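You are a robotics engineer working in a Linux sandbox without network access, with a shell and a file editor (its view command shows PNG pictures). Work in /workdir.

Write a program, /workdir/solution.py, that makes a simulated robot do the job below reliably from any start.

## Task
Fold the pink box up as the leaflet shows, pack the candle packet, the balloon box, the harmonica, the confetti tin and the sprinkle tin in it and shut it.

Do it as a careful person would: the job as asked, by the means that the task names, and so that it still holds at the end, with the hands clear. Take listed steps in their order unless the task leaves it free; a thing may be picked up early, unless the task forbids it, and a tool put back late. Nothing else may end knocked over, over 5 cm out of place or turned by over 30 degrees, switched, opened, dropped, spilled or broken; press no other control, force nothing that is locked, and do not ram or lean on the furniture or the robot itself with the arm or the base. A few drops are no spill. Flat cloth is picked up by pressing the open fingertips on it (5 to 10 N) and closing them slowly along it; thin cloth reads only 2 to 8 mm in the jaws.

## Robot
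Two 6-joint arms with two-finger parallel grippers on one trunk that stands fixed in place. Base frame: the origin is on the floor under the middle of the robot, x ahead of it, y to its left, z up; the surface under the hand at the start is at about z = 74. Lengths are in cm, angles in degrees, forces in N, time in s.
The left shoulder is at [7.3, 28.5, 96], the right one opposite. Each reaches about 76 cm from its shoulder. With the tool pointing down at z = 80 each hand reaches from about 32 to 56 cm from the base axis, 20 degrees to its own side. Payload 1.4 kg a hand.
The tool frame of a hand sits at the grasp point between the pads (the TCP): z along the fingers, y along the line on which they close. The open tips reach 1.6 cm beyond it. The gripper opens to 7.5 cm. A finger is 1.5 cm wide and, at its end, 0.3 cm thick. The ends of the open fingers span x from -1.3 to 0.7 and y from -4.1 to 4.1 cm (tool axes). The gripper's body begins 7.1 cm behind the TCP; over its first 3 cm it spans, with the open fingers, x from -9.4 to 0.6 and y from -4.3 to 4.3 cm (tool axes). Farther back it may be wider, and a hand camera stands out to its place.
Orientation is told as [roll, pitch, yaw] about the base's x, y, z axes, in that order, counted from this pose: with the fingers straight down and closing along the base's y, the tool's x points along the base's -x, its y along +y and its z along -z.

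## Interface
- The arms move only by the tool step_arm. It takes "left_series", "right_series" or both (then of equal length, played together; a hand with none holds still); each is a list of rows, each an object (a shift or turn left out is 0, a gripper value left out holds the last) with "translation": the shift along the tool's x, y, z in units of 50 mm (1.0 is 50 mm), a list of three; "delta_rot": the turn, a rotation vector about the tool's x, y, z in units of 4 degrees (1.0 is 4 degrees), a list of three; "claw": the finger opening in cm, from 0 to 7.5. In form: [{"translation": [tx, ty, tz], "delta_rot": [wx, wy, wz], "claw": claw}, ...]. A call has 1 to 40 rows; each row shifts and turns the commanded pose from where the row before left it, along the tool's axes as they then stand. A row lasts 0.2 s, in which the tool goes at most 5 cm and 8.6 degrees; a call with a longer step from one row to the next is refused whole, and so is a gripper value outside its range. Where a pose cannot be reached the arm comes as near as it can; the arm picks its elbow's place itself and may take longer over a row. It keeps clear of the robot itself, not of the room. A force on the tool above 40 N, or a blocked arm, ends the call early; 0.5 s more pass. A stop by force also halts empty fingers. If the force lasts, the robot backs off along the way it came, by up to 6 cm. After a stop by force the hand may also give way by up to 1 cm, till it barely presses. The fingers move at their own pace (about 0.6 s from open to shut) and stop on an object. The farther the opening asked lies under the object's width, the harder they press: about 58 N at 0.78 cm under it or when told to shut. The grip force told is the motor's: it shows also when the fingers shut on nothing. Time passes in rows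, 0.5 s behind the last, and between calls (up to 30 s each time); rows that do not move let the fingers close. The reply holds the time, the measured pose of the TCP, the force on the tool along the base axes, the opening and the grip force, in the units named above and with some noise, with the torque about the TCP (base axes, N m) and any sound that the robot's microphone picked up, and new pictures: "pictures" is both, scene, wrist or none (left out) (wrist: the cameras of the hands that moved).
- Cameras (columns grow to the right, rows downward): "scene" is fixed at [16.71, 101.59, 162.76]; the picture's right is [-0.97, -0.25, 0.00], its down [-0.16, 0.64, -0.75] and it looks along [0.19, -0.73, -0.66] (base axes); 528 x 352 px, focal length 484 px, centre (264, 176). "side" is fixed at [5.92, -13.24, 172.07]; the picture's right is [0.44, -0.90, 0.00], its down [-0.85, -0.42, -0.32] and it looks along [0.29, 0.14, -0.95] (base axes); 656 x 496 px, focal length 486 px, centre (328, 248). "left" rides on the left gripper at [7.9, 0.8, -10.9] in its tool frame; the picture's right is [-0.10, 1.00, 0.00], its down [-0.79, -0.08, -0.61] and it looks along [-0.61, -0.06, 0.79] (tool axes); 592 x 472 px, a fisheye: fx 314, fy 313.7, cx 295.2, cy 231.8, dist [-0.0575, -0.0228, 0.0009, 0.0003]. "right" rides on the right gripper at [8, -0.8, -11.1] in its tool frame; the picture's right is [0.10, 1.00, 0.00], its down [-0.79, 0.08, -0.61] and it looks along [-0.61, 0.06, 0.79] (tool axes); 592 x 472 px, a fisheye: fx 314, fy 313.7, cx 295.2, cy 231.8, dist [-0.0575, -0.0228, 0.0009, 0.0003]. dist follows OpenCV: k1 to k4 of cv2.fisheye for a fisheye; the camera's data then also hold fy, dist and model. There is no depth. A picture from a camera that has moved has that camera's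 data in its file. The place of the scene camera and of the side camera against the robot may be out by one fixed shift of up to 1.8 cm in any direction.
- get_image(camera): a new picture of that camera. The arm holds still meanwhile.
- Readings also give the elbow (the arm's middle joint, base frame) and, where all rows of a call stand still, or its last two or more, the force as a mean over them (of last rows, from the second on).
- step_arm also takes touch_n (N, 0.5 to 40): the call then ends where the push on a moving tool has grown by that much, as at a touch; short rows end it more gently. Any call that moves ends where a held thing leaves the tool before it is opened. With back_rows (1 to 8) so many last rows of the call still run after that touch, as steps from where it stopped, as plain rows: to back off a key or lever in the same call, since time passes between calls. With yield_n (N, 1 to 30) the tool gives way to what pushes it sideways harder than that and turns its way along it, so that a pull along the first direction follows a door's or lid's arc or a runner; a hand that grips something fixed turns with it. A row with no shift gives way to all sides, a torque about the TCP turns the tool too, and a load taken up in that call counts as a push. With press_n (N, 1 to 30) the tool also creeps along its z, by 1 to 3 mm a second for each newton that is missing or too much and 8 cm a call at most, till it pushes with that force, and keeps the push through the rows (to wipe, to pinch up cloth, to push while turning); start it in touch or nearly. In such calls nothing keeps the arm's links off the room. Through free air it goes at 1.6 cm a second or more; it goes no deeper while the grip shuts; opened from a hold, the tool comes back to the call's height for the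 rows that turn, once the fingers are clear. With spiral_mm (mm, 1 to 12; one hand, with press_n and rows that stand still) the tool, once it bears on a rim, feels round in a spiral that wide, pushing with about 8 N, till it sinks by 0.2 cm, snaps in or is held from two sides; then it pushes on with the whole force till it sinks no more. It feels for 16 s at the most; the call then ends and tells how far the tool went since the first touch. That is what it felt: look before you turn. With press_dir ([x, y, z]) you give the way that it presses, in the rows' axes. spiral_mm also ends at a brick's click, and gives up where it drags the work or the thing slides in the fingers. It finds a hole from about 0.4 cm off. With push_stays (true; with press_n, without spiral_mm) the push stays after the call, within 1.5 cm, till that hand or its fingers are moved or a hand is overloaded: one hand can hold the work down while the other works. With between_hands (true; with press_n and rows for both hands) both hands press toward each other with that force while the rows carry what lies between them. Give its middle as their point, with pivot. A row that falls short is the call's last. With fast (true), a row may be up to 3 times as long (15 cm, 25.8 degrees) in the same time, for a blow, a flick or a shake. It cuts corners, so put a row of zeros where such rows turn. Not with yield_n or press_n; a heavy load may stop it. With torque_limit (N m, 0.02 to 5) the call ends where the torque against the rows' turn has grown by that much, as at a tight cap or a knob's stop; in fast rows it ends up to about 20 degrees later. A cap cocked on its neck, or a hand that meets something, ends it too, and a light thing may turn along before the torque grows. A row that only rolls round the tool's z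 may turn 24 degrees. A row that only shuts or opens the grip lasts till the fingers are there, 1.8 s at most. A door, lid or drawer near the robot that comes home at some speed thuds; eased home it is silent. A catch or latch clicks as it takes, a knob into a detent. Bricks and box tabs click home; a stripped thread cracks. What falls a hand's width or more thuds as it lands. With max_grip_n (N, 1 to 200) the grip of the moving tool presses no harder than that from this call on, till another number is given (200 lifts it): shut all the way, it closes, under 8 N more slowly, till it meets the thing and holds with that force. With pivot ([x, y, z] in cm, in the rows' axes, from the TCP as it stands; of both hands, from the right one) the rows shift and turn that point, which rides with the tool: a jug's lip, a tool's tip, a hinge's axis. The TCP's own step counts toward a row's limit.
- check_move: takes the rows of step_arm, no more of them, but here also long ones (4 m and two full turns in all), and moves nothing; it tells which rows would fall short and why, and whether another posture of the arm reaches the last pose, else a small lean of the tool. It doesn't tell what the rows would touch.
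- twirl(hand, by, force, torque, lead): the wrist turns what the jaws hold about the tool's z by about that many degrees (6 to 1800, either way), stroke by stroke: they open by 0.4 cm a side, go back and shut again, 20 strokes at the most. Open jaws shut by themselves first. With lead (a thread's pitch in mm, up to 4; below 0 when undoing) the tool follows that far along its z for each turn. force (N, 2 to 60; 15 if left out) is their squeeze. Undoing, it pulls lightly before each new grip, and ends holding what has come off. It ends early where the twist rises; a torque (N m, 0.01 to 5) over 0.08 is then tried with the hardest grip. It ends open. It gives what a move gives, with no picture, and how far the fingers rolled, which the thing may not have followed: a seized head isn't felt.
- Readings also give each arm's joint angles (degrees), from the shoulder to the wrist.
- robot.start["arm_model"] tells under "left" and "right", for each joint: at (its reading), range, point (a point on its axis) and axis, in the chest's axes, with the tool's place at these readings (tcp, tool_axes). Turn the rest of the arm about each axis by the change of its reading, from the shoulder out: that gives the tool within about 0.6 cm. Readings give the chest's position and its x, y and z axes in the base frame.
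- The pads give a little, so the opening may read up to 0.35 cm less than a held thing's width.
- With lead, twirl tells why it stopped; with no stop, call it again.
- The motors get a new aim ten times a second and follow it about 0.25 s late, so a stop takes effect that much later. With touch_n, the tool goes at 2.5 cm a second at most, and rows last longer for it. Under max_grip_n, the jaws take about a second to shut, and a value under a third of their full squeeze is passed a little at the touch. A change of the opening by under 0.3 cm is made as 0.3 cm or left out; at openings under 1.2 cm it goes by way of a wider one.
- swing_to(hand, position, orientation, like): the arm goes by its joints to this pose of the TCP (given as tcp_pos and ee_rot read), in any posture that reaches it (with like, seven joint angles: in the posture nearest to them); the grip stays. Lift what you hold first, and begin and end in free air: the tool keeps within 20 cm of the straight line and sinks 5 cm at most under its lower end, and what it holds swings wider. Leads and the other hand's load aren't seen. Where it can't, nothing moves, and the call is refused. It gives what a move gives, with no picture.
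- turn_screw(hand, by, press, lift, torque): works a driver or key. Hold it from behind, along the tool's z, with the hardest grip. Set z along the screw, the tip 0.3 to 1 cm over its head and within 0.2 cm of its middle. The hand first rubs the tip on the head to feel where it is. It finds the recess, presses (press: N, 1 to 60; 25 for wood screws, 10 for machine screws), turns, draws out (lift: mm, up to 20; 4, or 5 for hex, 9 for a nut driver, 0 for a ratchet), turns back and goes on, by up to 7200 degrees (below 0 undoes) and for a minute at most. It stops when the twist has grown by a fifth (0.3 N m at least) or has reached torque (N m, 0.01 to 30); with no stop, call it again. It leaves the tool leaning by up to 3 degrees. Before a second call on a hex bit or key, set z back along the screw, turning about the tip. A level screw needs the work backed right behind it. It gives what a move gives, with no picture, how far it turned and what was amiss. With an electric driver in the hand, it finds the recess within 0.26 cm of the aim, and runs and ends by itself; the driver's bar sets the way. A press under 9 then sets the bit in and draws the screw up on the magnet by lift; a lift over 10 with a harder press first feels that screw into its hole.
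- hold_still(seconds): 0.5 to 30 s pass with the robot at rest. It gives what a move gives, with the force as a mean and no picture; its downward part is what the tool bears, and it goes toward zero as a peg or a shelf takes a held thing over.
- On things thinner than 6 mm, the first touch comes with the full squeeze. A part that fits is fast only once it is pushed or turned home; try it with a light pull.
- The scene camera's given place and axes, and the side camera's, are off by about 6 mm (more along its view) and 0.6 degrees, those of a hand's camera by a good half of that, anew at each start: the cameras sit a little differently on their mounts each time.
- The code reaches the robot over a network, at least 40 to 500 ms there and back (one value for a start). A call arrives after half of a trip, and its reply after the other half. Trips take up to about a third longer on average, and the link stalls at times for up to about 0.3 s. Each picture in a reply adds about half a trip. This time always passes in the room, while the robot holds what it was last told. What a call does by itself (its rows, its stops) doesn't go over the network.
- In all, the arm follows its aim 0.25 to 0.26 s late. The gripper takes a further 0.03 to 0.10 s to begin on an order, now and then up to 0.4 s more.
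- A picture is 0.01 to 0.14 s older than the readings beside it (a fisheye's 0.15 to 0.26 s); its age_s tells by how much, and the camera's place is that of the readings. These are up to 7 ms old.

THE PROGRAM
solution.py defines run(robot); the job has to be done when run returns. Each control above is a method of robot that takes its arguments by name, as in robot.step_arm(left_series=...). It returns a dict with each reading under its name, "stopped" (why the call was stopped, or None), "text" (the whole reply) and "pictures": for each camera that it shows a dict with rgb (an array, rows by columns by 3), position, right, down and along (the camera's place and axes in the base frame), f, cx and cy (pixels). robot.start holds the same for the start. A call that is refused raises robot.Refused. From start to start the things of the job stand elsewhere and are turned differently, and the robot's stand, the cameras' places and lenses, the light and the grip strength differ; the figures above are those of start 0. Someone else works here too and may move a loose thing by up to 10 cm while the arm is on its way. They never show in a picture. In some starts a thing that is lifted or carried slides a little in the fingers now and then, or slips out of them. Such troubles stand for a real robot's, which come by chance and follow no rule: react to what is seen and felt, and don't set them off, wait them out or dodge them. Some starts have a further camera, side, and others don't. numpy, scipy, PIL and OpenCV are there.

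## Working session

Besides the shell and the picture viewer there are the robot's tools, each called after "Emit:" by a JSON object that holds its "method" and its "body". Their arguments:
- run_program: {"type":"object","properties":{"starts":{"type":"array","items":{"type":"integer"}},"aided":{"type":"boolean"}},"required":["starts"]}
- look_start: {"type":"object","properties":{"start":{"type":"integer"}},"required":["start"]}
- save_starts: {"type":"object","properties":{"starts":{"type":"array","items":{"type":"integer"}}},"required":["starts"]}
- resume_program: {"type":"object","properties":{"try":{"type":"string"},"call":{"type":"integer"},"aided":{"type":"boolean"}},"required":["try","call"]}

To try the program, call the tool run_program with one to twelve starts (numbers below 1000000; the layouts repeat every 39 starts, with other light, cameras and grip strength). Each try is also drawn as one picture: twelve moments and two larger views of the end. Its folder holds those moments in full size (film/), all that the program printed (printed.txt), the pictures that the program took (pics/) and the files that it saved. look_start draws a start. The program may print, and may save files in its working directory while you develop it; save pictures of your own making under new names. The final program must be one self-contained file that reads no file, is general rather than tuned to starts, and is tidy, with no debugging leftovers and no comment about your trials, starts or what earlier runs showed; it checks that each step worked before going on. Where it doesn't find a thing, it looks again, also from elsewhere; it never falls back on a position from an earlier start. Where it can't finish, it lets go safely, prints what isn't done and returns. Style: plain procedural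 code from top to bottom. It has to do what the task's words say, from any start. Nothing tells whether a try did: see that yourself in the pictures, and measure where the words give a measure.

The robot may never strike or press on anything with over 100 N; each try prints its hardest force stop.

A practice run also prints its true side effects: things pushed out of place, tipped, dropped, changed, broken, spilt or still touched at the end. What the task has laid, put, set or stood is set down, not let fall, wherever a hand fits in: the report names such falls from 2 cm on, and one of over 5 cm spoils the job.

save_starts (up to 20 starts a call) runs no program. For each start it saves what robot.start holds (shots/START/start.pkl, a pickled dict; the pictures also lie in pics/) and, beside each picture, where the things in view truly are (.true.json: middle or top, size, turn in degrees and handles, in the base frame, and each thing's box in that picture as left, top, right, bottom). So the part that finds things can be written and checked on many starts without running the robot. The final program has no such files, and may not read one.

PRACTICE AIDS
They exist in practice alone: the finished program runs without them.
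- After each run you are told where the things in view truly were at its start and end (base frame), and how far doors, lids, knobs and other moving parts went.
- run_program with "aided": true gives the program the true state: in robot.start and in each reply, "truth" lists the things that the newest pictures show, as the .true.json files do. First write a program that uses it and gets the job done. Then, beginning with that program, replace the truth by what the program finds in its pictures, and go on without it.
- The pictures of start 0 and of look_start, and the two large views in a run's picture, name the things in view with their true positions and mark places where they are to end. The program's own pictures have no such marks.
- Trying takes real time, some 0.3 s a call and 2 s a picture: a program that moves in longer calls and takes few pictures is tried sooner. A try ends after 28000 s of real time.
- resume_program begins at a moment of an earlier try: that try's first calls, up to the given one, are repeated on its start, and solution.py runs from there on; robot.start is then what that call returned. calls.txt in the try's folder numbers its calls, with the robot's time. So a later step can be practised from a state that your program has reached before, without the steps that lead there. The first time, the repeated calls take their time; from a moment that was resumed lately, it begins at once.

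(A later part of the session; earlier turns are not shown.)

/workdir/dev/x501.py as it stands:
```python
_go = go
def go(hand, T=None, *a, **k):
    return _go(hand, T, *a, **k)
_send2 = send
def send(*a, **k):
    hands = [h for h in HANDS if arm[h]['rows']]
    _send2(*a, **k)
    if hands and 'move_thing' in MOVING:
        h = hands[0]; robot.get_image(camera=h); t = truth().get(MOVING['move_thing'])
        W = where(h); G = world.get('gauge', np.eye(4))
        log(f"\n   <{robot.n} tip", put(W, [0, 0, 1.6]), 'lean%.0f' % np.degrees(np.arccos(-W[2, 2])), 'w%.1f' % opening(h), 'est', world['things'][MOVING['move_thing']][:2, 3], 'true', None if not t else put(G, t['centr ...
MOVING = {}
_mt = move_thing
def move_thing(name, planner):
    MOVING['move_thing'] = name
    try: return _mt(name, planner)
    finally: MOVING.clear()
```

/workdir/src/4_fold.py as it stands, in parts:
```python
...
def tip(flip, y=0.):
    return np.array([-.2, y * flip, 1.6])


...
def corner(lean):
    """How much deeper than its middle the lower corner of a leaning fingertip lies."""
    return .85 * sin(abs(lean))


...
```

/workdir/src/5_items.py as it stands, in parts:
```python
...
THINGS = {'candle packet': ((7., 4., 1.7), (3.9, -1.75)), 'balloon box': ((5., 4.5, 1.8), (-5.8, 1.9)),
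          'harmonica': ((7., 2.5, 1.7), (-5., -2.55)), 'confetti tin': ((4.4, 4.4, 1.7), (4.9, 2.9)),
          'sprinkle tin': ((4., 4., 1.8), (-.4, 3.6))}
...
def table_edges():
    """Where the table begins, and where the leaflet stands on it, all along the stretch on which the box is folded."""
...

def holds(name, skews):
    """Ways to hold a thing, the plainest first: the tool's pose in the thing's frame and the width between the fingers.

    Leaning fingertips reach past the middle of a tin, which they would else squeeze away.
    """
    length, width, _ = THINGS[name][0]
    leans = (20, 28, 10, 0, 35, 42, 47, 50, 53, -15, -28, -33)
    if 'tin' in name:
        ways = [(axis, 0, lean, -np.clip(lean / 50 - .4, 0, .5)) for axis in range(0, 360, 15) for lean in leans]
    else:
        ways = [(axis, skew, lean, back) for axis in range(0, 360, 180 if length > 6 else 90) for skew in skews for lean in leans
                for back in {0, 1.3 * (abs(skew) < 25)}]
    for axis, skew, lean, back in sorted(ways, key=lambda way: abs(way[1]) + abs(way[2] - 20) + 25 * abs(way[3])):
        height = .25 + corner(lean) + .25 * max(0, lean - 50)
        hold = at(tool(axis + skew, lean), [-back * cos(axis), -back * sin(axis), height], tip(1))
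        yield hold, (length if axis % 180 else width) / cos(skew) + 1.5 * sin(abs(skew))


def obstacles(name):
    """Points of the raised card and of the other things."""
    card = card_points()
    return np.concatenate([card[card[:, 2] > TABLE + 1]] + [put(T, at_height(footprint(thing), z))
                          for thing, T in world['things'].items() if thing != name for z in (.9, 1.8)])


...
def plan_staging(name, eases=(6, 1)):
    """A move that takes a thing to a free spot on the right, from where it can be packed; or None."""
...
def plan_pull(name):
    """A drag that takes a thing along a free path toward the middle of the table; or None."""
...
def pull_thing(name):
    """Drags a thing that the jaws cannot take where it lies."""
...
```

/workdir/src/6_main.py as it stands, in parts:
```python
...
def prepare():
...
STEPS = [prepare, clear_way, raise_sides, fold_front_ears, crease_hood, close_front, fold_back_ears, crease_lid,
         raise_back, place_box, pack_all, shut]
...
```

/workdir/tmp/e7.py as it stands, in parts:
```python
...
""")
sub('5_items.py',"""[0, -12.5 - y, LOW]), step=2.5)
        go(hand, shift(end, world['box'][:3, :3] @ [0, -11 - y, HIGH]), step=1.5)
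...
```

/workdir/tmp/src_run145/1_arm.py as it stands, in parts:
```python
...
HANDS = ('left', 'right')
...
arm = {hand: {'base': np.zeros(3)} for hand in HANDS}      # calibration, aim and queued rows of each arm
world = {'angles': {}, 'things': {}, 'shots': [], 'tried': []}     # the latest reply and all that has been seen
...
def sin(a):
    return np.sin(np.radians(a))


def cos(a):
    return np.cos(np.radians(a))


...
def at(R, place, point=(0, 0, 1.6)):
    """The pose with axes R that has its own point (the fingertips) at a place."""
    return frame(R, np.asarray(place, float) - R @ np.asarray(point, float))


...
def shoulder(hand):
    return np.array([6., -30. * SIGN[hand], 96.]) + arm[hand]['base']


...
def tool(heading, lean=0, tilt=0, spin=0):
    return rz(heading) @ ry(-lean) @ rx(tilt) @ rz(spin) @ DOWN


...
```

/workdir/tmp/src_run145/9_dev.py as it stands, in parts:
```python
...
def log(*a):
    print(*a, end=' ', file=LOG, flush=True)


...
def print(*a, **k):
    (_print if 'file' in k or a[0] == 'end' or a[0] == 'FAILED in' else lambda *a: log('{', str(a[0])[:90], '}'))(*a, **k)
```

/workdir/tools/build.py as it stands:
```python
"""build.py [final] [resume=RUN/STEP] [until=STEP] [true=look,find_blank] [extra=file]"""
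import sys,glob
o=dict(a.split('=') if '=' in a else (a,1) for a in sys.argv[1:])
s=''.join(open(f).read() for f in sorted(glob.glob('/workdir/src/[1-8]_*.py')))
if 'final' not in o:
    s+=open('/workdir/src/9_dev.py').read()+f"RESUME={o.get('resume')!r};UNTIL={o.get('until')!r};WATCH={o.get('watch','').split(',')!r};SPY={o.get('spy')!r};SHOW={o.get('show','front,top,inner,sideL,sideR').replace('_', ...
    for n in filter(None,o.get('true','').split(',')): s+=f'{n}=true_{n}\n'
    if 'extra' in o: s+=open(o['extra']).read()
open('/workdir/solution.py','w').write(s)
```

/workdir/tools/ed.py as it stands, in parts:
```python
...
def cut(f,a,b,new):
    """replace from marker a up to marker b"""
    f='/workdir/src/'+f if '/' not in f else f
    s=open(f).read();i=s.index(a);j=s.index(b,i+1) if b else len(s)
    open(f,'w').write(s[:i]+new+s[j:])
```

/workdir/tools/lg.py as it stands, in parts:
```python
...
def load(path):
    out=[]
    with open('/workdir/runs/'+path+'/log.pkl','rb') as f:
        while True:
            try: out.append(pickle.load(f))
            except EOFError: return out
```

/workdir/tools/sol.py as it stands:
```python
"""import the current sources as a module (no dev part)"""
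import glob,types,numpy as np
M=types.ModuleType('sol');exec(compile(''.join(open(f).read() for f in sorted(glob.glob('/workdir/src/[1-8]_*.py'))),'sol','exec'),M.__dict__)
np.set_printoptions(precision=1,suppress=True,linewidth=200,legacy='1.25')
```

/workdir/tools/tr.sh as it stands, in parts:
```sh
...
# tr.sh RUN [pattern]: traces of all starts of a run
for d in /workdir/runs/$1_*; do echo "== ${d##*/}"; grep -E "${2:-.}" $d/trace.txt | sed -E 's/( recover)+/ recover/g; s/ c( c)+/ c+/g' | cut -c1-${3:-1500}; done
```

```bash
cd /workdir && export OMP_NUM_THREADS=1 OPENBLAS_NUM_THREADS=1; python tools/build.py final; cat > tmp/t23.py <<'E'
import sys,glob,pickle,time;sys.path.insert(0,'/workdir/tools')
from sol import *
from multiprocessing import Pool
ck={}
for f in sorted(glob.glob('runs/1[234]?_*/prepare.ck')): ck[int(f.split('start')[1].split('/')[0])%39]=f
def lean(T): return round(np.degrees(np.arccos(-T[2,2])))
def one(s):
    a,w,n=pickle.load(open(ck[s],'rb'));M.arm.update(a);M.world.update(w);W=M.world;W['tried']=[];o=[];W['near'],W['far']=M.table_edges()
    for n,T in W['things'].items():
        r=min(np.linalg.norm((T[:3,3]-M.shoulder(h))[:2]) for h in M.HANDS)
        if r>62:
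            t=time.process_time();p=M.plan_staging(n);q=M.plan_pull(n)
            o.append((n[:4],T[:2,3].round(),round(r),p and (p[0][0],lean(p[3])),q and (q[0][0],lean(q[1]),q[2][:2].round()),round(time.process_time()-t)))
    return s,ck[s],o
with Pool(2) as P:
    for r in P.map(one,sorted(ck)):
        if r[2]: print(r[0],r[1][5:-11],*r[2],sep='\n   ')
E
time python tmp/t23.py
```

```text
2
   144_start197
   ('ball', array([ 71., -16.]), 65, ('r', 47), ('r', 40, array([-6.,  1.])), 0)
6
   144_start201
   ('conf', array([66.,  3.]), 67, ('l', 47), ('r', 47, array([-4., -4.])), 0)
11
   130_start89
   ('ball', array([71., -3.]), 70, ('r', 53), ('r', 51, array([-6.,  1.])), 0)
26
   131_start65
   ('cand', array([65.,  5.]), 65, ('r', 47), ('l', 40, array([-6., -1.])), 0)
31
   144_start226
   ('spri', array([67.,  3.]), 68, ('l', 47), ('r', 51, array([-2., -6.])), 0)
33
   147_start501
   ('spri', array([72., -8.]), 69, ('r', 50), ('r', 47, array([-3., -5.])), 0)
34
   131_start73
   ('spri', array([68., -2.]), 67, ('r', 47), ('r', 47, array([-6., -1.])), 0)
37
   131_start76
   ('spri', array([67., -7.]), 63, ('r', 42), ('r', 40, array([-6.,  0.])), 0)
real	0m1.245s
user	0m1.611s
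sys	0m0.090s
```

```bash
cd /workdir && cat dev/x501.py > dev/xpull.py && cat >> dev/xpull.py <<'E'
def far_ones():
    return [n for n, T in world['things'].items() if min(np.linalg.norm((T[:3, 3] - shoulder(h))[:2]) for h in HANDS) > 62]
_cw = clear_way
def clear_way():
    if int(os.getcwd().split('start')[-1].split('/')[0].split('_')[0]) < 100 if 'start' in os.getcwd() else round(world['box'][0, 3] * 10) % 2:
        for n in far_ones():
            MOVING['move_thing'] = n; pull_thing(n); MOVING.clear()
    _cw()
STEPS[1] = clear_way
log0 = os.getcwd()
_pr = prepare
def prepare():
    log(log0); _pr()
STEPS[0] = prepare
E
export OMP_NUM_THREADS=1 OPENBLAS_NUM_THREADS=1; python tools/build.py until=clear_way extra=dev/xpull.py
```

```text
(no output)
```

Emit:
{"method": "run_program", "body": {"starts": [72,89,45,501,201,226], "aided": true}}

```text
start 72: the program ran to its end; ended at 195 s after 111 calls; force stops 0; side effects: none; picture: runs/148_start72/film.png
truly, at the start (base frame, cm): pink box middle [46.0, 4.4, 74.1], turned -6.0 degrees; candle packet middle [47.9, -18.8, 74.8], turned 176.0 degrees; pink box inside top [46.0, 4.6, 74.3], turned -6.0 degrees; balloon box middle [60.4, -28.7, 74.9], turned 13.0 degrees; harmonica middle [61.9, -12.5, 74.8], turned 174.0 degrees; confetti tin middle [63.1, -5.4, 74.8], turned -173.0 degrees; sprinkle tin middle [72.1, -8.4, 74.9], turned 31.0 degrees; pink box inner wall middle [44.6, -8.7, 74.1], turned to 0.0 degrees (shut 90.0, open 0.0); pink box left front ear middle [33.5, -3.0, 74.1], turned to 0.0 degrees (shut 90.0, open 0.0); pink box wall top middle [44.8, -6.5, 74.1], turned to -0.0 degrees (shut 90.0, open 0.0); pink box left side middle [34.4, 5.6, 74.1], turned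 to 0.0 degrees (shut 90.0, open 0.0); pink box front wall middle [45.0, -4.2, 74.1], turned to -0.0 degrees (shut 90.0, open 0.0); pink box left back ear middle [35.4, 14.1, 74.1], turned to 0.0 degrees (shut 90.0, open 0.0); pink box left lid wing middle [37.2, 22.4, 74.1], turned to 0.0 degrees (shut 90.0, open 0.0); pink box right front ear middle [56.6, -5.5, 74.1], turned to 0.0 degrees (shut 90.0, open 0.0); pink box back wall middle [46.9, 13.0, 74.1], turned to -0.0 degrees (shut 90.0, open 0.0)
truly, at the end (base frame, cm): pink box middle [46.0, 4.4, 74.1], turned -6.0 degrees; candle packet middle [47.9, -18.8, 74.8], turned 176.0 degrees; pink box inside top [46.0, 4.6, 74.3], turned -6.0 degrees; balloon box middle [60.4, -28.7, 74.9], turned 13.0 degrees; harmonica middle [61.0, -13.1, 74.8], turned 172.0 degrees; confetti tin middle [46.1, -28.1, 74.8], turned -170.0 degrees; sprinkle tin middle [44.0, -37.7, 74.9], turned 19.0 degrees; pink box left lid wing middle [37.2, 22.4, 74.1], turned to 0.0 degrees (shut 90.0, open 0.0); pink box lid flap middle [48.6, 28.7, 74.1], turned to 0.0 degrees (shut 90.0, open 0.0); pink box lid middle [47.8, 21.0, 74.1], turned to -0.0 degrees (shut 90.0, open 0.0); pink box left back ear middle [35.4, 14.1, 74.1], turned to 0.0 degrees (shut 90.0, open 0.0); pink box back wall middle [46.9, 13.0, 74.1], turned to -0.0 degrees (shut 90.0, open 0.0); pink box right lid wing middle [58.4, 20.1, 74.1], turned to 0.0 degrees (shut 90.0, open 0.0); pink box inner wall middle [44.6, -8.7, 74.1], turned to 0.0 degrees (shut 90.0, open 0.0); pink box left side middle [34.4, 5.6, 74.1], turned to 0.0 degrees (shut 90.0, open 0.0); pink box wall top middle [44.8, -6.5, 74.1], turned to -0.0 degrees (shut 90.0, open 0.0)
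truly, parts that move: pink box inner wall turns from 90 (shut) to 0 (open) degrees: 0 at the start, 0 to 0 on the way, 0 at the end; pink box left front ear turns from 90 (shut) to 0 (open) degrees: 0 at the start, 0 to 0 on the way, 0 at the end; pink box wall top turns from 90 (shut) to 0 (open) degrees: -0 at the start, -0 to -0 on the way, -0 at the end; pink box left side turns from 90 (shut) to 0 (open) degrees: 0 at the start, 0 to 0 on the way, 0 at the end; pink box front wall turns from 90 (shut) to 0 (open) degrees: -0 at the start, -0 to -0 on the way, -0 at the end; pink box left back ear turns from 90 (shut) to 0 (open) degrees: 0 at the start, 0 to 0 on the way, 0 at the end; pink box left lid wing turns from 90 (shut) to 0 (open) degrees: 0 at the start, 0 to 0 on the way, 0 at the end; pink box right front ear turns from 90 (shut) to 0 (open) degrees: 0 at the start, 0 to 0 on the way, 0 at the end
end 111 {}

start 89: the program ran to its end; ended at 292 s after 171 calls; force stops 0; side effects: none; picture: runs/148_start89/film.png
truly, at the start (base frame, cm): pink box middle [52.3, 17.3, 74.1], turned 11.0 degrees; candle packet middle [57.0, -16.2, 74.8], turned -124.0 degrees; pink box inside top [52.3, 17.5, 74.3], turned 11.0 degrees; balloon box middle [71.6, -2.9, 74.9], turned 73.0 degrees; harmonica middle [47.1, -5.0, 74.8], turned 138.0 degrees; confetti tin middle [60.4, -6.8, 74.8], turned 73.0 degrees; sprinkle tin middle [37.3, -6.2, 74.9], turned 1.0 degrees; pink box left side middle [40.9, 15.1, 74.1], turned to 0.0 degrees (shut 90.0, open 0.0); pink box left back ear middle [39.3, 23.5, 74.1], turned to 0.0 degrees (shut 90.0, open 0.0); pink box left front ear middle [42.6, 6.5, 74.1], turned to 0.0 degrees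 (shut 90.0, open 0.0); pink box left lid wing middle [38.7, 32.0, 74.1], turned to 0.0 degrees (shut 90.0, open 0.0); pink box back wall middle [50.7, 25.8, 74.1], turned to -0.0 degrees (shut 90.0, open 0.0); pink box front wall middle [53.9, 8.8, 74.1], turned to -0.0 degrees (shut 90.0, open 0.0); pink box lid middle [49.2, 33.7, 74.1], turned to -0.0 degrees (shut 90.0, open 0.0); pink box wall top middle [54.4, 6.6, 74.1], turned to -0.0 degrees (shut 90.0, open 0.0); pink box inner wall middle [54.8, 4.4, 74.1], turned to 0.0 degrees (shut 90.0, open 0.0)
truly, at the end (base frame, cm): pink box middle [52.3, 17.3, 74.1], turned 11.0 degrees; candle packet middle [57.0, -16.2, 74.8], turned -124.0 degrees; pink box inside top [52.3, 17.5, 74.3], turned 11.0 degrees; balloon box middle [53.3, -26.1, 74.9], turned 84.0 degrees; harmonica middle [36.1, -15.8, 74.8], turned -155.0 degrees; confetti tin middle [44.4, -21.5, 74.8], turned 73.0 degrees; sprinkle tin middle [44.0, -32.0, 74.9], turned -3.0 degrees; pink box left lid wing middle [38.7, 32.0, 74.1], turned to 0.0 degrees (shut 90.0, open 0.0); pink box lid flap middle [47.7, 41.3, 74.1], turned to 0.0 degrees (shut 90.0, open 0.0); pink box left back ear middle [39.3, 23.5, 74.1], turned to 0.0 degrees (shut 90.0, open 0.0); pink box lid middle [49.2, 33.7, 74.1], turned to -0.0 degrees (shut 90.0, open 0.0); pink box back wall middle [50.7, 25.8, 74.1], turned to -0.0 degrees (shut 90.0, open 0.0); pink box left side middle [40.9, 15.1, 74.1], turned to 0.0 degrees (shut 90.0, open 0.0); pink box right lid wing middle [59.6, 36.0, 74.1], turned to 0.0 degrees (shut 90.0, open 0.0); pink box right back ear middle [62.1, 27.9, 74.1], turned to 0.0 degrees (shut 90.0, open 0.0); pink box left front ear middle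 [42.6, 6.5, 74.1], turned to 0.0 degrees (shut 90.0, open 0.0)
truly, parts that move: pink box left side turns from 90 (shut) to 0 (open) degrees: 0 at the start, 0 to 0 on the way, 0 at the end; pink box left back ear turns from 90 (shut) to 0 (open) degrees: 0 at the start, 0 to 0 on the way, 0 at the end; pink box left front ear turns from 90 (shut) to 0 (open) degrees: 0 at the start, 0 to 0 on the way, 0 at the end; pink box left lid wing turns from 90 (shut) to 0 (open) degrees: 0 at the start, 0 to 0 on the way, 0 at the end; pink box back wall turns from 90 (shut) to 0 (open) degrees: -0 at the start, -0 to -0 on the way, -0 at the end; pink box front wall turns from 90 (shut) to 0 (open) degrees: -0 at the start, -0 to -0 on the way, -0 at the end; pink box lid turns from 90 (shut) to 0 (open) degrees: -0 at the start, -0 to -0 on the way, -0 at the end; pink box wall top turns from 90 (shut) to 0 (open) degrees: -0 at the start, -0 to -0 on the way, -0 at the end
end 171 {}

start 45: the program ran to its end; ended at 133 s after 62 calls; force stops 1, the hardest at 40 N; side effects: none; picture: runs/148_start45/film.png
truly, at the start (base frame, cm): pink box middle [46.6, 12.7, 74.1], turned 3.0 degrees; candle packet middle [49.6, -9.0, 74.8], turned 141.0 degrees; pink box inside top [46.6, 12.8, 74.3], turned 3.0 degrees; balloon box middle [60.9, -14.0, 74.9], turned -6.0 degrees; harmonica middle [51.4, -32.4, 74.8], turned 43.0 degrees; confetti tin middle [65.8, 3.2, 74.8], turned 10.0 degrees; sprinkle tin middle [52.4, -23.4, 74.9], turned 136.0 degrees; pink box left side middle [35.0, 12.0, 74.1], turned to 0.0 degrees (shut 90.0, open 0.0); pink box left front ear middle [35.5, 3.3, 74.1], turned to 0.0 degrees (shut 90.0, open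 0.0); pink box left back ear middle [34.6, 20.6, 74.1], turned to 0.0 degrees (shut 90.0, open 0.0); pink box front wall middle [47.0, 4.0, 74.1], turned to -0.0 degrees (shut 90.0, open 0.0); pink box wall top middle [47.2, 1.8, 74.1], turned to -0.0 degrees (shut 90.0, open 0.0); pink box back wall middle [46.1, 21.3, 74.1], turned to -0.0 degrees (shut 90.0, open 0.0); pink box inner wall middle [47.3, -0.5, 74.1], turned to 0.0 degrees (shut 90.0, open 0.0); pink box left lid wing middle [35.1, 29.1, 74.1], turned to 0.0 degrees (shut 90.0, open 0.0); pink box lid middle [45.7, 29.4, 74.1], turned to -0.0 degrees (shut 90.0, open 0.0)
truly, at the end (base frame, cm): pink box middle [46.6, 12.7, 74.1], turned 3.0 degrees; candle packet middle [49.6, -9.0, 74.8], turned 141.0 degrees; pink box inside top [46.6, 12.8, 74.3], turned 3.0 degrees; balloon box middle [60.9, -14.0, 74.9], turned -6.0 degrees; harmonica middle [51.4, -32.4, 74.8], turned 43.0 degrees; confetti tin middle [66.1, 3.4, 74.8], turned 9.0 degrees; sprinkle tin middle [52.4, -23.4, 74.9], turned 136.0 degrees; pink box left lid wing middle [35.1, 29.1, 74.1], turned to 0.0 degrees (shut 90.0, open 0.0); pink box lid flap middle [45.3, 37.0, 74.1], turned to 0.0 degrees (shut 90.0, open 0.0); pink box lid middle [45.7, 29.4, 74.1], turned to -0.0 degrees (shut 90.0, open 0.0); pink box left back ear middle [34.6, 20.6, 74.1], turned to 0.0 degrees (shut 90.0, open 0.0); pink box back wall middle [46.1, 21.3, 74.1], turned to -0.0 degrees (shut 90.0, open 0.0); pink box right lid wing middle [56.3, 30.2, 74.1], turned to 0.0 degrees (shut 90.0, open 0.0); pink box left side middle [35.0, 12.0, 74.1], turned to 0.0 degrees (shut 90.0, open 0.0); pink box right back ear middle [57.7, 21.8, 74.1],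 turned to 0.0 degrees (shut 90.0, open 0.0); pink box left front ear middle [35.5, 3.3, 74.1], turned to 0.0 degrees (shut 90.0, open 0.0)
truly, parts that move: pink box left side turns from 90 (shut) to 0 (open) degrees: 0 at the start, 0 to 0 on the way, 0 at the end; pink box left front ear turns from 90 (shut) to 0 (open) degrees: 0 at the start, 0 to 0 on the way, 0 at the end; pink box left back ear turns from 90 (shut) to 0 (open) degrees: 0 at the start, 0 to 0 on the way, 0 at the end; pink box front wall turns from 90 (shut) to 0 (open) degrees: -0 at the start, -0 to -0 on the way, -0 at the end; pink box wall top turns from 90 (shut) to 0 (open) degrees: -0 at the start, -0 to -0 on the way, -0 at the end; pink box back wall turns from 90 (shut) to 0 (open) degrees: -0 at the start, -0 to -0 on the way, -0 at the end; pink box inner wall turns from 90 (shut) to 0 (open) degrees: 0 at the start, 0 to 0 on the way, 0 at the end; pink box left lid wing turns from 90 (shut) to 0 (open) degrees: 0 at the start, 0 to 0 on the way, 0 at the end
FAILED in clear_way 54 stopped in row 12 (right hand): the force on the tool passed its limit at 40 N (the readings are fro

start 501: the program ran to its end; ended at 196 s after 88 calls; force stops 0; side effects: none; picture: runs/148_start501/film.png
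truly, at the start (base frame, cm): pink box middle [46.0, 4.4, 74.1], turned -6.0 degrees; candle packet middle [47.9, -18.8, 74.8], turned 176.0 degrees; pink box inside top [46.0, 4.6, 74.3], turned -6.0 degrees; balloon box middle [60.4, -28.7, 74.9], turned 13.0 degrees; harmonica middle [61.9, -12.5, 74.8], turned 174.0 degrees; confetti tin middle [63.1, -5.4, 74.8], turned -173.0 degrees; sprinkle tin middle [72.1, -8.4, 74.9], turned 31.0 degrees; pink box inner wall middle [44.6, -8.7, 74.1], turned to 0.0 degrees (shut 90.0, open 0.0); pink box left side middle [34.4, 5.6, 74.1], turned to 0.0 degrees (shut 90.0, open 0.0); pink box left front ear middle [33.5, -3.0, 74.1], turned to 0.0 degrees (shut 90.0, open 0.0); pink box wall top middle [44.8, -6.5, 74.1], turned to -0.0 degrees (shut 90.0, open 0.0); pink box left back ear middle [35.4, 14.1, 74.1], turned to 0.0 degrees (shut 90.0, open 0.0); pink box front wall middle [45.0, -4.2, 74.1], turned to -0.0 degrees (shut 90.0, open 0.0); pink box left lid wing middle [37.2, 22.4, 74.1], turned to 0.0 degrees (shut 90.0, open 0.0); pink box back wall middle [46.9, 13.0, 74.1], turned to -0.0 degrees (shut 90.0, open 0.0); pink box right front ear middle [56.6, -5.5, 74.1], turned to 0.0 degrees (shut 90.0, open 0.0)
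truly, at the end (base frame, cm): pink box middle [46.0, 4.4, 74.1], turned -6.0 degrees; candle packet middle [47.9, -18.8, 74.8], turned 176.0 degrees; pink box inside top [46.0, 4.6, 74.3], turned -6.0 degrees; balloon box middle [60.4, -28.7, 74.9], turned 13.0 degrees; harmonica middle [61.9, -12.5, 74.8], turned 174.0 degrees; confetti tin middle [45.9, -27.9, 74.8], turned -170.0 degrees; sprinkle tin middle [44.0, -38.0, 74.9], turned 20.0 degrees; pink box left lid wing middle [37.2, 22.4, 74.1], turned to 0.0 degrees (shut 90.0, open 0.0); pink box lid flap middle [48.6, 28.7, 74.1], turned to 0.0 degrees (shut 90.0, open 0.0); pink box lid middle [47.8, 21.0, 74.1], turned to -0.0 degrees (shut 90.0, open 0.0); pink box left back ear middle [35.4, 14.1, 74.1], turned to 0.0 degrees (shut 90.0, open 0.0); pink box back wall middle [46.9, 13.0, 74.1], turned to -0.0 degrees (shut 90.0, open 0.0); pink box right lid wing middle [58.4, 20.1, 74.1], turned to 0.0 degrees (shut 90.0, open 0.0); pink box inner wall middle [44.6, -8.7, 74.1], turned to 0.0 degrees (shut 90.0, open 0.0); pink box left side middle [34.4, 5.6, 74.1], turned to 0.0 degrees (shut 90.0, open 0.0); pink box wall top middle [44.8, -6.5, 74.1], turned to -0.0 degrees (shut 90.0, open 0.0)
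truly, parts that move: pink box inner wall turns from 90 (shut) to 0 (open) degrees: 0 at the start, 0 to 0 on the way, 0 at the end; pink box left side turns from 90 (shut) to 0 (open) degrees: 0 at the start, 0 to 0 on the way, 0 at the end; pink box left front ear turns from 90 (shut) to 0 (open) degrees: 0 at the start, 0 to 0 on the way, 0 at the end; pink box wall top turns from 90 (shut) to 0 (open) degrees: -0 at the start, -0 to -0 on the way, -0 at the end; pink box left back ear turns from 90 (shut) to 0 (open) degrees: 0 at the start, 0 to 0 on the way, 0 at the end; pink box front wall turns from 90 (shut) to 0 (open) degrees: -0 at the start, -0 to -0 on the way, -0 at the end; pink box left lid wing turns from 90 (shut) to 0 (open) degrees: 0 at the start, 0 to 0 on the way, 0 at the end; pink box back wall turns from 90 (shut) to 0 (open) degrees: -0 at the start, -0 to -0 on the way, -0 at the end
end 88 {}

start 201: the program ran to its end; ended at 202 s after 90 calls; force stops 0; side effects: none; picture: runs/148_start201/film.png
truly, at the start (base frame, cm): pink box middle [46.6, 12.7, 74.1], turned 3.0 degrees; candle packet middle [49.6, -9.0, 74.8], turned 141.0 degrees; pink box inside top [46.6, 12.8, 74.3], turned 3.0 degrees; balloon box middle [60.9, -14.0, 74.9], turned -6.0 degrees; harmonica middle [51.4, -32.4, 74.8], turned 43.0 degrees; confetti tin middle [65.8, 3.2, 74.8], turned 10.0 degrees; sprinkle tin middle [52.4, -23.4, 74.9], turned 136.0 degrees; pink box left side middle [35.0, 12.0, 74.1], turned to 0.0 degrees (shut 90.0, open 0.0); pink box left front ear middle [35.5, 3.3, 74.1], turned to 0.0 degrees (shut 90.0, open 0.0); pink box left back ear middle [34.6, 20.6, 74.1], turned to 0.0 degrees (shut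 90.0, open 0.0); pink box front wall middle [47.0, 4.0, 74.1], turned to -0.0 degrees (shut 90.0, open 0.0); pink box wall top middle [47.2, 1.8, 74.1], turned to -0.0 degrees (shut 90.0, open 0.0); pink box inner wall middle [47.3, -0.5, 74.1], turned to 0.0 degrees (shut 90.0, open 0.0); pink box back wall middle [46.1, 21.3, 74.1], turned to -0.0 degrees (shut 90.0, open 0.0); pink box left lid wing middle [35.1, 29.1, 74.1], turned to 0.0 degrees (shut 90.0, open 0.0); pink box lid middle [45.7, 29.4, 74.1], turned to -0.0 degrees (shut 90.0, open 0.0)
truly, at the end (base frame, cm): pink box middle [46.6, 12.7, 74.1], turned 3.0 degrees; candle packet middle [42.1, -24.0, 74.8], turned 100.0 degrees; pink box inside top [46.6, 12.8, 74.3], turned 3.0 degrees; balloon box middle [60.9, -14.0, 74.9], turned -6.0 degrees; harmonica middle [51.4, -32.4, 74.8], turned 43.0 degrees; confetti tin middle [39.9, -13.5, 74.8], turned 4.0 degrees; sprinkle tin middle [52.4, -23.4, 74.9], turned 136.0 degrees; pink box left lid wing middle [35.1, 29.1, 74.1], turned to 0.0 degrees (shut 90.0, open 0.0); pink box lid flap middle [45.3, 37.0, 74.1], turned to 0.0 degrees (shut 90.0, open 0.0); pink box lid middle [45.7, 29.4, 74.1], turned to -0.0 degrees (shut 90.0, open 0.0); pink box left back ear middle [34.6, 20.6, 74.1], turned to 0.0 degrees (shut 90.0, open 0.0); pink box back wall middle [46.1, 21.3, 74.1], turned to -0.0 degrees (shut 90.0, open 0.0); pink box right lid wing middle [56.3, 30.2, 74.1], turned to 0.0 degrees (shut 90.0, open 0.0); pink box left side middle [35.0, 12.0, 74.1], turned to 0.0 degrees (shut 90.0, open 0.0); pink box right back ear middle [57.7, 21.8, 74.1], turned to 0.0 degrees (shut 90.0, open 0.0); pink box left front ear middle [35.5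, 3.3, 74.1], turned to 0.0 degrees (shut 90.0, open 0.0)
truly, parts that move: pink box left side turns from 90 (shut) to 0 (open) degrees: 0 at the start, 0 to 0 on the way, 0 at the end; pink box left front ear turns from 90 (shut) to 0 (open) degrees: 0 at the start, 0 to 0 on the way, 0 at the end; pink box left back ear turns from 90 (shut) to 0 (open) degrees: 0 at the start, 0 to 0 on the way, 0 at the end; pink box front wall turns from 90 (shut) to 0 (open) degrees: -0 at the start, -0 to -0 on the way, -0 at the end; pink box wall top turns from 90 (shut) to 0 (open) degrees: -0 at the start, -0 to -0 on the way, -0 at the end; pink box inner wall turns from 90 (shut) to 0 (open) degrees: 0 at the start, 0 to 0 on the way, 0 at the end; pink box back wall turns from 90 (shut) to 0 (open) degrees: -0 at the start, -0 to -0 on the way, -0 at the end; pink box left lid wing turns from 90 (shut) to 0 (open) degrees: 0 at the start, 0 to 0 on the way, 0 at the end
end 90 {}

start 226: the program ran to its end; ended at 221 s after 120 calls; force stops 0; side effects: none; picture: runs/148_start226/film.png
truly, at the start (base frame, cm): pink box middle [53.1, 26.2, 74.1], turned -36.0 degrees; candle packet middle [56.5, -17.8, 74.8], turned 40.0 degrees; pink box inside top [53.2, 26.3, 74.3], turned -36.0 degrees; balloon box middle [59.4, -1.1, 74.9], turned 91.0 degrees; harmonica middle [45.6, -3.7, 74.8], turned 171.0 degrees; confetti tin middle [43.2, -19.8, 74.8], turned -99.0 degrees; sprinkle tin middle [66.9, 2.7, 74.9], turned 46.0 degrees; pink box inner wall middle [45.2, 15.6, 74.1], turned to 0.0 degrees (shut 90.0, open 0.0); pink box left front ear middle [38.5, 26.0, 74.1], turned to 0.0 degrees (shut 90.0, open 0.0); pink box wall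 top middle [46.6, 17.4, 74.1], turned to -0.0 degrees (shut 90.0, open 0.0); pink box front wall middle [47.9, 19.2, 74.1], turned to -0.0 degrees (shut 90.0, open 0.0); pink box left side middle [43.7, 33.1, 74.1], turned to 0.0 degrees (shut 90.0, open 0.0); pink box right front ear middle [57.2, 12.2, 74.1], turned to 0.0 degrees (shut 90.0, open 0.0); pink box right side middle [62.4, 19.3, 74.1], turned to 0.0 degrees (shut 90.0, open 0.0); pink box left back ear middle [48.8, 39.9, 74.1], turned to 0.0 degrees (shut 90.0, open 0.0); pink box back wall middle [58.2, 33.1, 74.1], turned to -0.0 degrees (shut 90.0, open 0.0)
truly, at the end (base frame, cm): pink box middle [53.1, 26.2, 74.1], turned -36.0 degrees; candle packet middle [56.5, -17.8, 74.8], turned 40.0 degrees; pink box inside top [53.2, 26.3, 74.3], turned -36.0 degrees; balloon box middle [44.2, -30.0, 74.9], turned -179.0 degrees; harmonica middle [34.5, -24.1, 74.8], turned -168.0 degrees; confetti tin middle [43.2, -19.8, 74.8], turned -99.0 degrees; sprinkle tin middle [33.7, -13.5, 74.9], turned 20.0 degrees; pink box left side middle [43.7, 33.1, 74.1], turned to 0.0 degrees (shut 90.0, open 0.0); pink box left front ear middle [38.5, 26.0, 74.1], turned to 0.0 degrees (shut 90.0, open 0.0); pink box left back ear middle [48.8, 39.9, 74.1], turned to 0.0 degrees (shut 90.0, open 0.0); pink box left lid wing middle [54.6, 46.1, 74.1], turned to 0.0 degrees (shut 90.0, open 0.0); pink box front wall middle [47.9, 19.2, 74.1], turned to -0.0 degrees (shut 90.0, open 0.0); pink box wall top middle [46.6, 17.4, 74.1], turned to -0.0 degrees (shut 90.0, open 0.0); pink box inner wall middle [45.2, 15.6, 74.1], turned to 0.0 degrees (shut 90.0, open 0.0); pink box back wall middle [58.2, 33.1, 74.1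], turned to -0.0 degrees (shut 90.0, open 0.0); pink box lid middle [63.0, 39.6, 74.1], turned to -0.0 degrees (shut 90.0, open 0.0)
truly, parts that move: pink box inner wall turns from 90 (shut) to 0 (open) degrees: 0 at the start, 0 to 0 on the way, 0 at the end; pink box left front ear turns from 90 (shut) to 0 (open) degrees: 0 at the start, 0 to 0 on the way, 0 at the end; pink box wall top turns from 90 (shut) to 0 (open) degrees: -0 at the start, -0 to -0 on the way, -0 at the end; pink box front wall turns from 90 (shut) to 0 (open) degrees: -0 at the start, -0 to -0 on the way, -0 at the end; pink box left side turns from 90 (shut) to 0 (open) degrees: 0 at the start, 0 to 0 on the way, 0 at the end; pink box right front ear turns from 90 (shut) to 0 (open) degrees: 0 at the start, 0 to 0 on the way, 0 at the end; pink box right side turns from 90 (shut) to 0 (open) degrees: 0 at the start, 0 to 0 on the way, 0 at the end; pink box left back ear turns from 90 (shut) to 0 (open) degrees: 0 at the start, 0 to 0 on the way, 0 at the end
end 120 {}
```

```bash
cd /workdir; for s in 72 89 45 501 201 226; do echo == $s; head -3 runs/148_start$s/trace.txt | cut -c1-150; grep -E "est \[ ?(6[4-9]|7[0-9])|\{|FAIL" runs/148_start$s/trace.txt | sed -E 's/true (\[[^]]*\]) \[[^]]*\]/true \1/' | cut -c1-150 | head -14; done
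```

```text
== 72

PREPARE 0: /workdir/runs/148_start72 c c c c c c c c c c c c scan_table 
CLEAR_WAY 45: pull_thing(sprinkle tin) 
   <47 tip [71.6 -8.6 81.9] lean47 w0.0 est [72.  -8.1] true [72.  -8.6 74.9] > 
   <49 tip [71.4 -8.5 77.4] lean47 w0.0 est [72.  -8.1] true [72.  -8.6 74.9] > 
   <51 tip [71.1 -8.6 76.7] lean46 w0.0 est [72.  -8.1] true [72.  -8.6 74.9] > 
   <53 tip [71.6 -8.6 77.2] lean47 w0.0 est [72.  -8.1] true [72.  -8.6 74.9] > 
   <55 tip [71.2 -8.8 76.5] lean46 w0.0 est [72.  -8.1] true [72.  -8.6 74.9] > 
   <57 tip [ 66.8 -13.3  74. ] lean44 w0.0 est [72.  -8.1] true [72.1 -8.6 74.9] > 
   <59 tip [ 68.2 -13.   81.9] lean47 w7.5 est [72.  -8.1] true [72.1 -8.6 74.9] > (con0.6 spr0.4) 
   <62 tip [ 32.  -37.9  90.3] lean0 w7.5 est [72.1 -9. ] true [72.1 -8.6 74.9] > move_thing(confetti tin) 
   <86 tip [72.5 -8.3 82. ] lean53 w7.5 est [72.1 -8.4] true [72.1 -8.6 74.9] > (spr0.1) 
   <89 tip [72.6 -8.3 77.1] lean50 w6.4 est [72.2 -8.4] true [72.1 -8.6 74.9] > 
   <91 tip [72.5 -8.3 76.9] lean50 w6.4 est [72.2 -8.4] true [72.1 -8.6 74.9] > 
   <93 tip [72.2 -8.7 76.6] lean49 w6.4 est [72.2 -8.4] true [72.1 -8.6 74.9] > 
   <95 tip [72.3 -8.7 76.4] lean49 w6.4 est [72.2 -8.4] true [72.1 -8.6 74.9] > 
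   <97 tip [73.  -8.4 74.7] lean51 w3.9 est [72.2 -8.4] true [72.3 -8.6 74.9] > 
== 89

PREPARE 0: /workdir/runs/148_start89 c c c c c c c c c c c c scan_table 
CLEAR_WAY 45: pull_thing(balloon box) 
   <47 tip [70.7 -3.  82.3] lean54 w0.0 est [71.6 -3.1] true [71.6 -3.1 74.9] > 
   <49 tip [70.5 -3.  77.3] lean51 w0.0 est [71.6 -3.1] true [71.6 -3.1 74.9] > 
   <51 tip [64.  -2.9 74.1] lean48 w0.0 est [71.6 -3.1] true [71.6 -3.2 74.9] > 
   <53 tip [64.8 -2.4 81.4] lean51 w7.5 est [71.6 -3.1] true [71.6 -3.2 74.9] > (con0.5) scan_table 
   <56 tip [ 46.  -16.1  92.7] lean22 w7.5 est [65.7 -1.9] true [71.6 -3.2 74.9] > (con0.5 spr0.3 can0.3 bal0.9 har0.6) 
   <59 tip [ 32.1 -38.   90.3] lean0 w7.5 est [70.9 -3.7] true [71.6 -3.2 74.9] > 
   <61 tip [ 32.1 -38.   90.3] lean0 w7.5 est [70.9 -3.7] true [71.6 -3.2 74.9] > move_thing(confetti tin) 
   <74 tip [60.4 -7.2 74.2] lean28 w0.0 est [60.5 -6.9] true [ 66.9 -14.5  74.8] > { clearing the table: the confetti tin is not between the fingers }
   <84 tip [ 66.7 -14.1  81.7] lean35 w7.5 est [ 66.8 -14.3] true [ 66.9 -14.5  74.8] > (bal0.3 con0.1) 
   <87 tip [ 67.  -14.3  77.2] lean35 w6.8 est [ 66.9 -14.5] true [ 66.9 -14.5  74.8] > 
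   <89 tip [ 66.6 -14.6  76.3] lean34 w6.8 est [ 66.9 -14.5] true [ 66.9 -14.5  74.8] > 
   <91 tip [ 66.8 -14.6  76.5] lean35 w6.8 est [ 66.9 -14.5] true [ 66.9 -14.5  74.8] > 
   <93 tip [ 66.9 -14.7  76.8] lean35 w6.8 est [ 66.9 -14.5] true [ 66.9 -14.5  74.8] > 
   <95 tip [ 66.7 -14.8  74.2] lean34 w4.3 est [ 66.9 -14.5] true [ 66.9 -14.9  74.9] > 
== 45

PREPARE 0: /workdir/runs/148_start45 c c c c c c c c c c c c scan_table 
CLEAR_WAY 45: pull_thing(confetti tin) 
   <47 tip [65.3  2.4 81.9] lean47 w0.0 est [66.   3.2] true [65.8  3.  74.8] > 
   <49 tip [65.3  2.5 77.3] lean47 w0.0 est [66.   3.2] true [65.8  3.  74.8] > 
   <51 tip [65.1  2.4 76.8] lean47 w0.0 est [66.   3.2] true [65.8  3.  74.8] > 
   <53 tip [65.2  2.5 77.1] lean47 w0.0 est [66.   3.2] true [65.8  3.  74.8] > <STOP 54 stopped in row 12 (right hand): the force on the tool passed 
FAILED stopped in row 12 (right hand): the force on the tool passed its limit at 40 N (the readings are from after the stop); the commanded pose is no
   <56 tip [63.2  0.9 81.3] lean43 w7.5 est [66.   3.2] true [66.1  3.2 74.8] > 
   <60 tip [31.8 38.  90.2] lean1 w7.5 est [66.   3.2] true [66.1  3.2 74.8] > 
   <62 tip [ 32.  -37.8  90.2] lean0 w7.5 est [66.   3.2] true [66.1  3.2 74.8] > 
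== 501

PREPARE 0: /workdir/runs/148_start501 c c c c c c c c c c c c scan_table 
CLEAR_WAY 45: move_thing(confetti tin) 
   <67 tip [72.5 -8.4 82. ] lean53 w7.5 est [72.1 -8.5] true [72.  -8.5 74.9] > (spr0.2) 
   <70 tip [72.5 -8.3 77. ] lean50 w6.4 est [72.2 -8.4] true [72.  -8.5 74.9] > 
   <72 tip [72.3 -8.3 76.8] lean50 w6.4 est [72.2 -8.4] true [72.  -8.5 74.9] > 
   <74 tip [72.6 -8.3 77. ] lean50 w6.4 est [72.2 -8.4] true [72.  -8.5 74.9] > 
   <76 tip [72.2 -8.4 76.2] lean49 w6.4 est [72.2 -8.4] true [72.  -8.5 74.9] > 
   <78 tip [72.8 -8.6 74.4] lean51 w3.9 est [72.2 -8.4] true [72.1 -8.7 74.9] > 
   <80 tip [ 44.1 -38.1  77. ] lean49 w3.9 est [72.2 -8.4] true [ 43.8 -37.9  77.6] > 
   <82 tip [ 44.3 -38.1  77.4] lean50 w3.9 est [72.2 -8.4] true [ 44. -38.  78.] > 
   <84 tip [ 44.  -38.1  74.4] lean49 w3.9 est [72.2 -8.4] true [ 43.7 -37.9  75. ] > 
== 201

PREPARE 0: /workdir/runs/148_start201 c c c c c c c c c c c c scan_table 
CLEAR_WAY 45: move_thing(confetti tin) 
   <47 tip [66.2  3.1 82.1] lean50 w7.5 est [65.9  3.1] true [65.8  3.1 74.8] > (con0.5) 
   <50 tip [66.5  2.8 76.9] lean47 w6.8 est [66.3  3. ] true [65.8  3.1 74.8] > 
   <52 tip [66.6  2.7 74.7] lean47 w4.3 est [66.3  3. ] true [66.   3.3 74.9] > 
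   <54 tip [ 40.1 -14.2  77. ] lean46 w4.3 est [66.3  3. ] true [ 39.9 -13.5  77. ] > 
   <56 tip [ 40.2 -14.2  77.1] lean47 w4.3 est [66.3  3. ] true [ 39.9 -13.6  77. ] > 
   <58 tip [ 40.3 -14.3  77.3] lean47 w4.3 est [66.3  3. ] true [ 40.  -13.7  77.2] > 
   <60 tip [ 40.1 -14.3  74.9] lean47 w4.3 est [66.3  3. ] true [ 39.9 -13.6  74.9] > 
== 226

PREPARE 0: /workdir/runs/148_start226 c c c c c c c c c c c c scan_table 
CLEAR_WAY 45: move_thing(sprinkle tin) 
   <47 tip [67.2  2.4 82. ] lean50 w7.5 est [66.8  2.6] true [66.6  2.5 74.9] > (spr0.9 bal0.8) 
   <50 tip [67.4  2.2 76.6] lean49 w6.4 est [67.5  2.3] true [66.6  2.5 74.9] > 
   <52 tip [68.   2.1 77.1] lean50 w6.4 est [67.5  2.3] true [66.6  2.5 74.9] > 
   <54 tip [67.6  2.3 76.4] lean50 w6.4 est [67.5  2.3] true [66.6  2.5 74.9] > 
   <56 tip [67.6  2.4 76.2] lean49 w6.4 est [67.5  2.3] true [66.6  2.5 74.9] > 
   <58 tip [68.   1.8 74.8] lean51 w3.9 est [67.5  2.3] true [66.5  2.3 74.9] > 
   <60 tip [ 34.1 -14.2  76.8] lean49 w3.9 est [67.5  2.3] true [ 33.2 -13.3  77. ] > 
   <62 tip [ 34.2 -14.4  77.4] lean50 w3.9 est [67.5  2.3] true [ 33.3 -13.5  77.6] > 
   <64 tip [ 34.2 -14.3  74.8] lean50 w3.9 est [67.5  2.3] true [ 33.3 -13.4  74.9] > 
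```

```bash
cd /workdir && cp tmp/src_run145/5_items.py src/5_items.py && python - <<'E'
import sys; sys.path.insert(0,'tools')
from ed import sub,cut
cut('5_items.py','def holds(name, skews):','def obstacles(name):','''def holds(name, skews):
    """Ways to hold a thing, the plainest first: the tool's pose in the thing's frame and the width between the fingers.

    Leaning fingertips have to reach past the middle of a tin, or they may squeeze it away; a short hold is the last resort.
    """
    (length, width, _), tin = THINGS[name][0], 'tin' in name
    ways = product(range(0, 360, 15 if tin else 180 if length > 6 else 90), (0,) if tin else skews,
                   (20, 28, 10, 0, 35, 42, 47, 50, 53, -15, -28, -33), (0, 1))
    for axis, skew, lean, short in sorted(ways, key=lambda way: abs(way[1]) + abs(way[2] - 20) + (40 if tin else 32.5) * way[3]):
        ahead = np.clip(lean / 50 - .4, 0, .5) - .8 * short if tin else -1.3 * short * (abs(skew) < 25)
        height = .25 + corner(lean) + .25 * max(0, lean - 50)
        hold = at(tool(axis + skew, lean), [ahead * cos(axis), ahead * sin(axis), height], tip(1))
        yield hold, (length if axis % 180 else width) / cos(skew) + 1.5 * sin(abs(skew))


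''')
E
diff tmp/src_run145/4_fold.py src/4_fold.py; export OMP_NUM_THREADS=1 OPENBLAS_NUM_THREADS=1; python tools/build.py final; python tmp/t23.py | grep -v start; sed -n '/^def scan(/,/^def fit_box/p' src/3_see.py
```

```text
330c330
<     come('right', lambda: front_jaws(66, 5, 1.5, 7.5), 7.5, height=5)
---
>     come('right', lambda: front_jaws(66, 7.2, 1.3, 7.5), 7.5, height=5.5)
2
   ('ball', array([ 71., -16.]), 65, ('r', 47), ('r', 40, array([-6.,  1.])), 0)
6
   ('conf', array([66.,  3.]), 67, ('r', 47), ('r', 47, array([-4., -4.])), 0)
11
   ('ball', array([72., -3.]), 71, ('r', 53), None, 1)
26
   ('cand', array([65.,  5.]), 65, ('r', 47), ('l', 40, array([-6., -1.])), 0)
31
   ('spri', array([67.,  3.]), 68, ('l', 47), ('r', 50, array([-2., -6.])), 0)
33
   ('spri', array([72., -8.]), 69, ('r', 50), ('r', 50, array([-3., -5.])), 0)
34
   ('spri', array([68., -2.]), 67, ('r', 47), ('r', 47, array([-6., -1.])), 0)
37
   ('spri', array([67., -7.]), 63, ('r', 42), ('r', 40, array([-6.,  0.])), 0)
def scan(picture, camera, angles, names):
    """The angles, with those of one or two creases set as they agree best with the picture."""
    trials = [dict(zip(names, values)) for values in product(np.arange(0, 121, 4. * len(names)), repeat=len(names))]
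    return {**angles, **max(trials, key=lambda trial: agreement(picture, camera, {**angles, **trial})
                            - 2 * sum(abs(a - angle(name)) for name, a in trial.items()))}


def fit_box(picture, camera, names, or_else):
```

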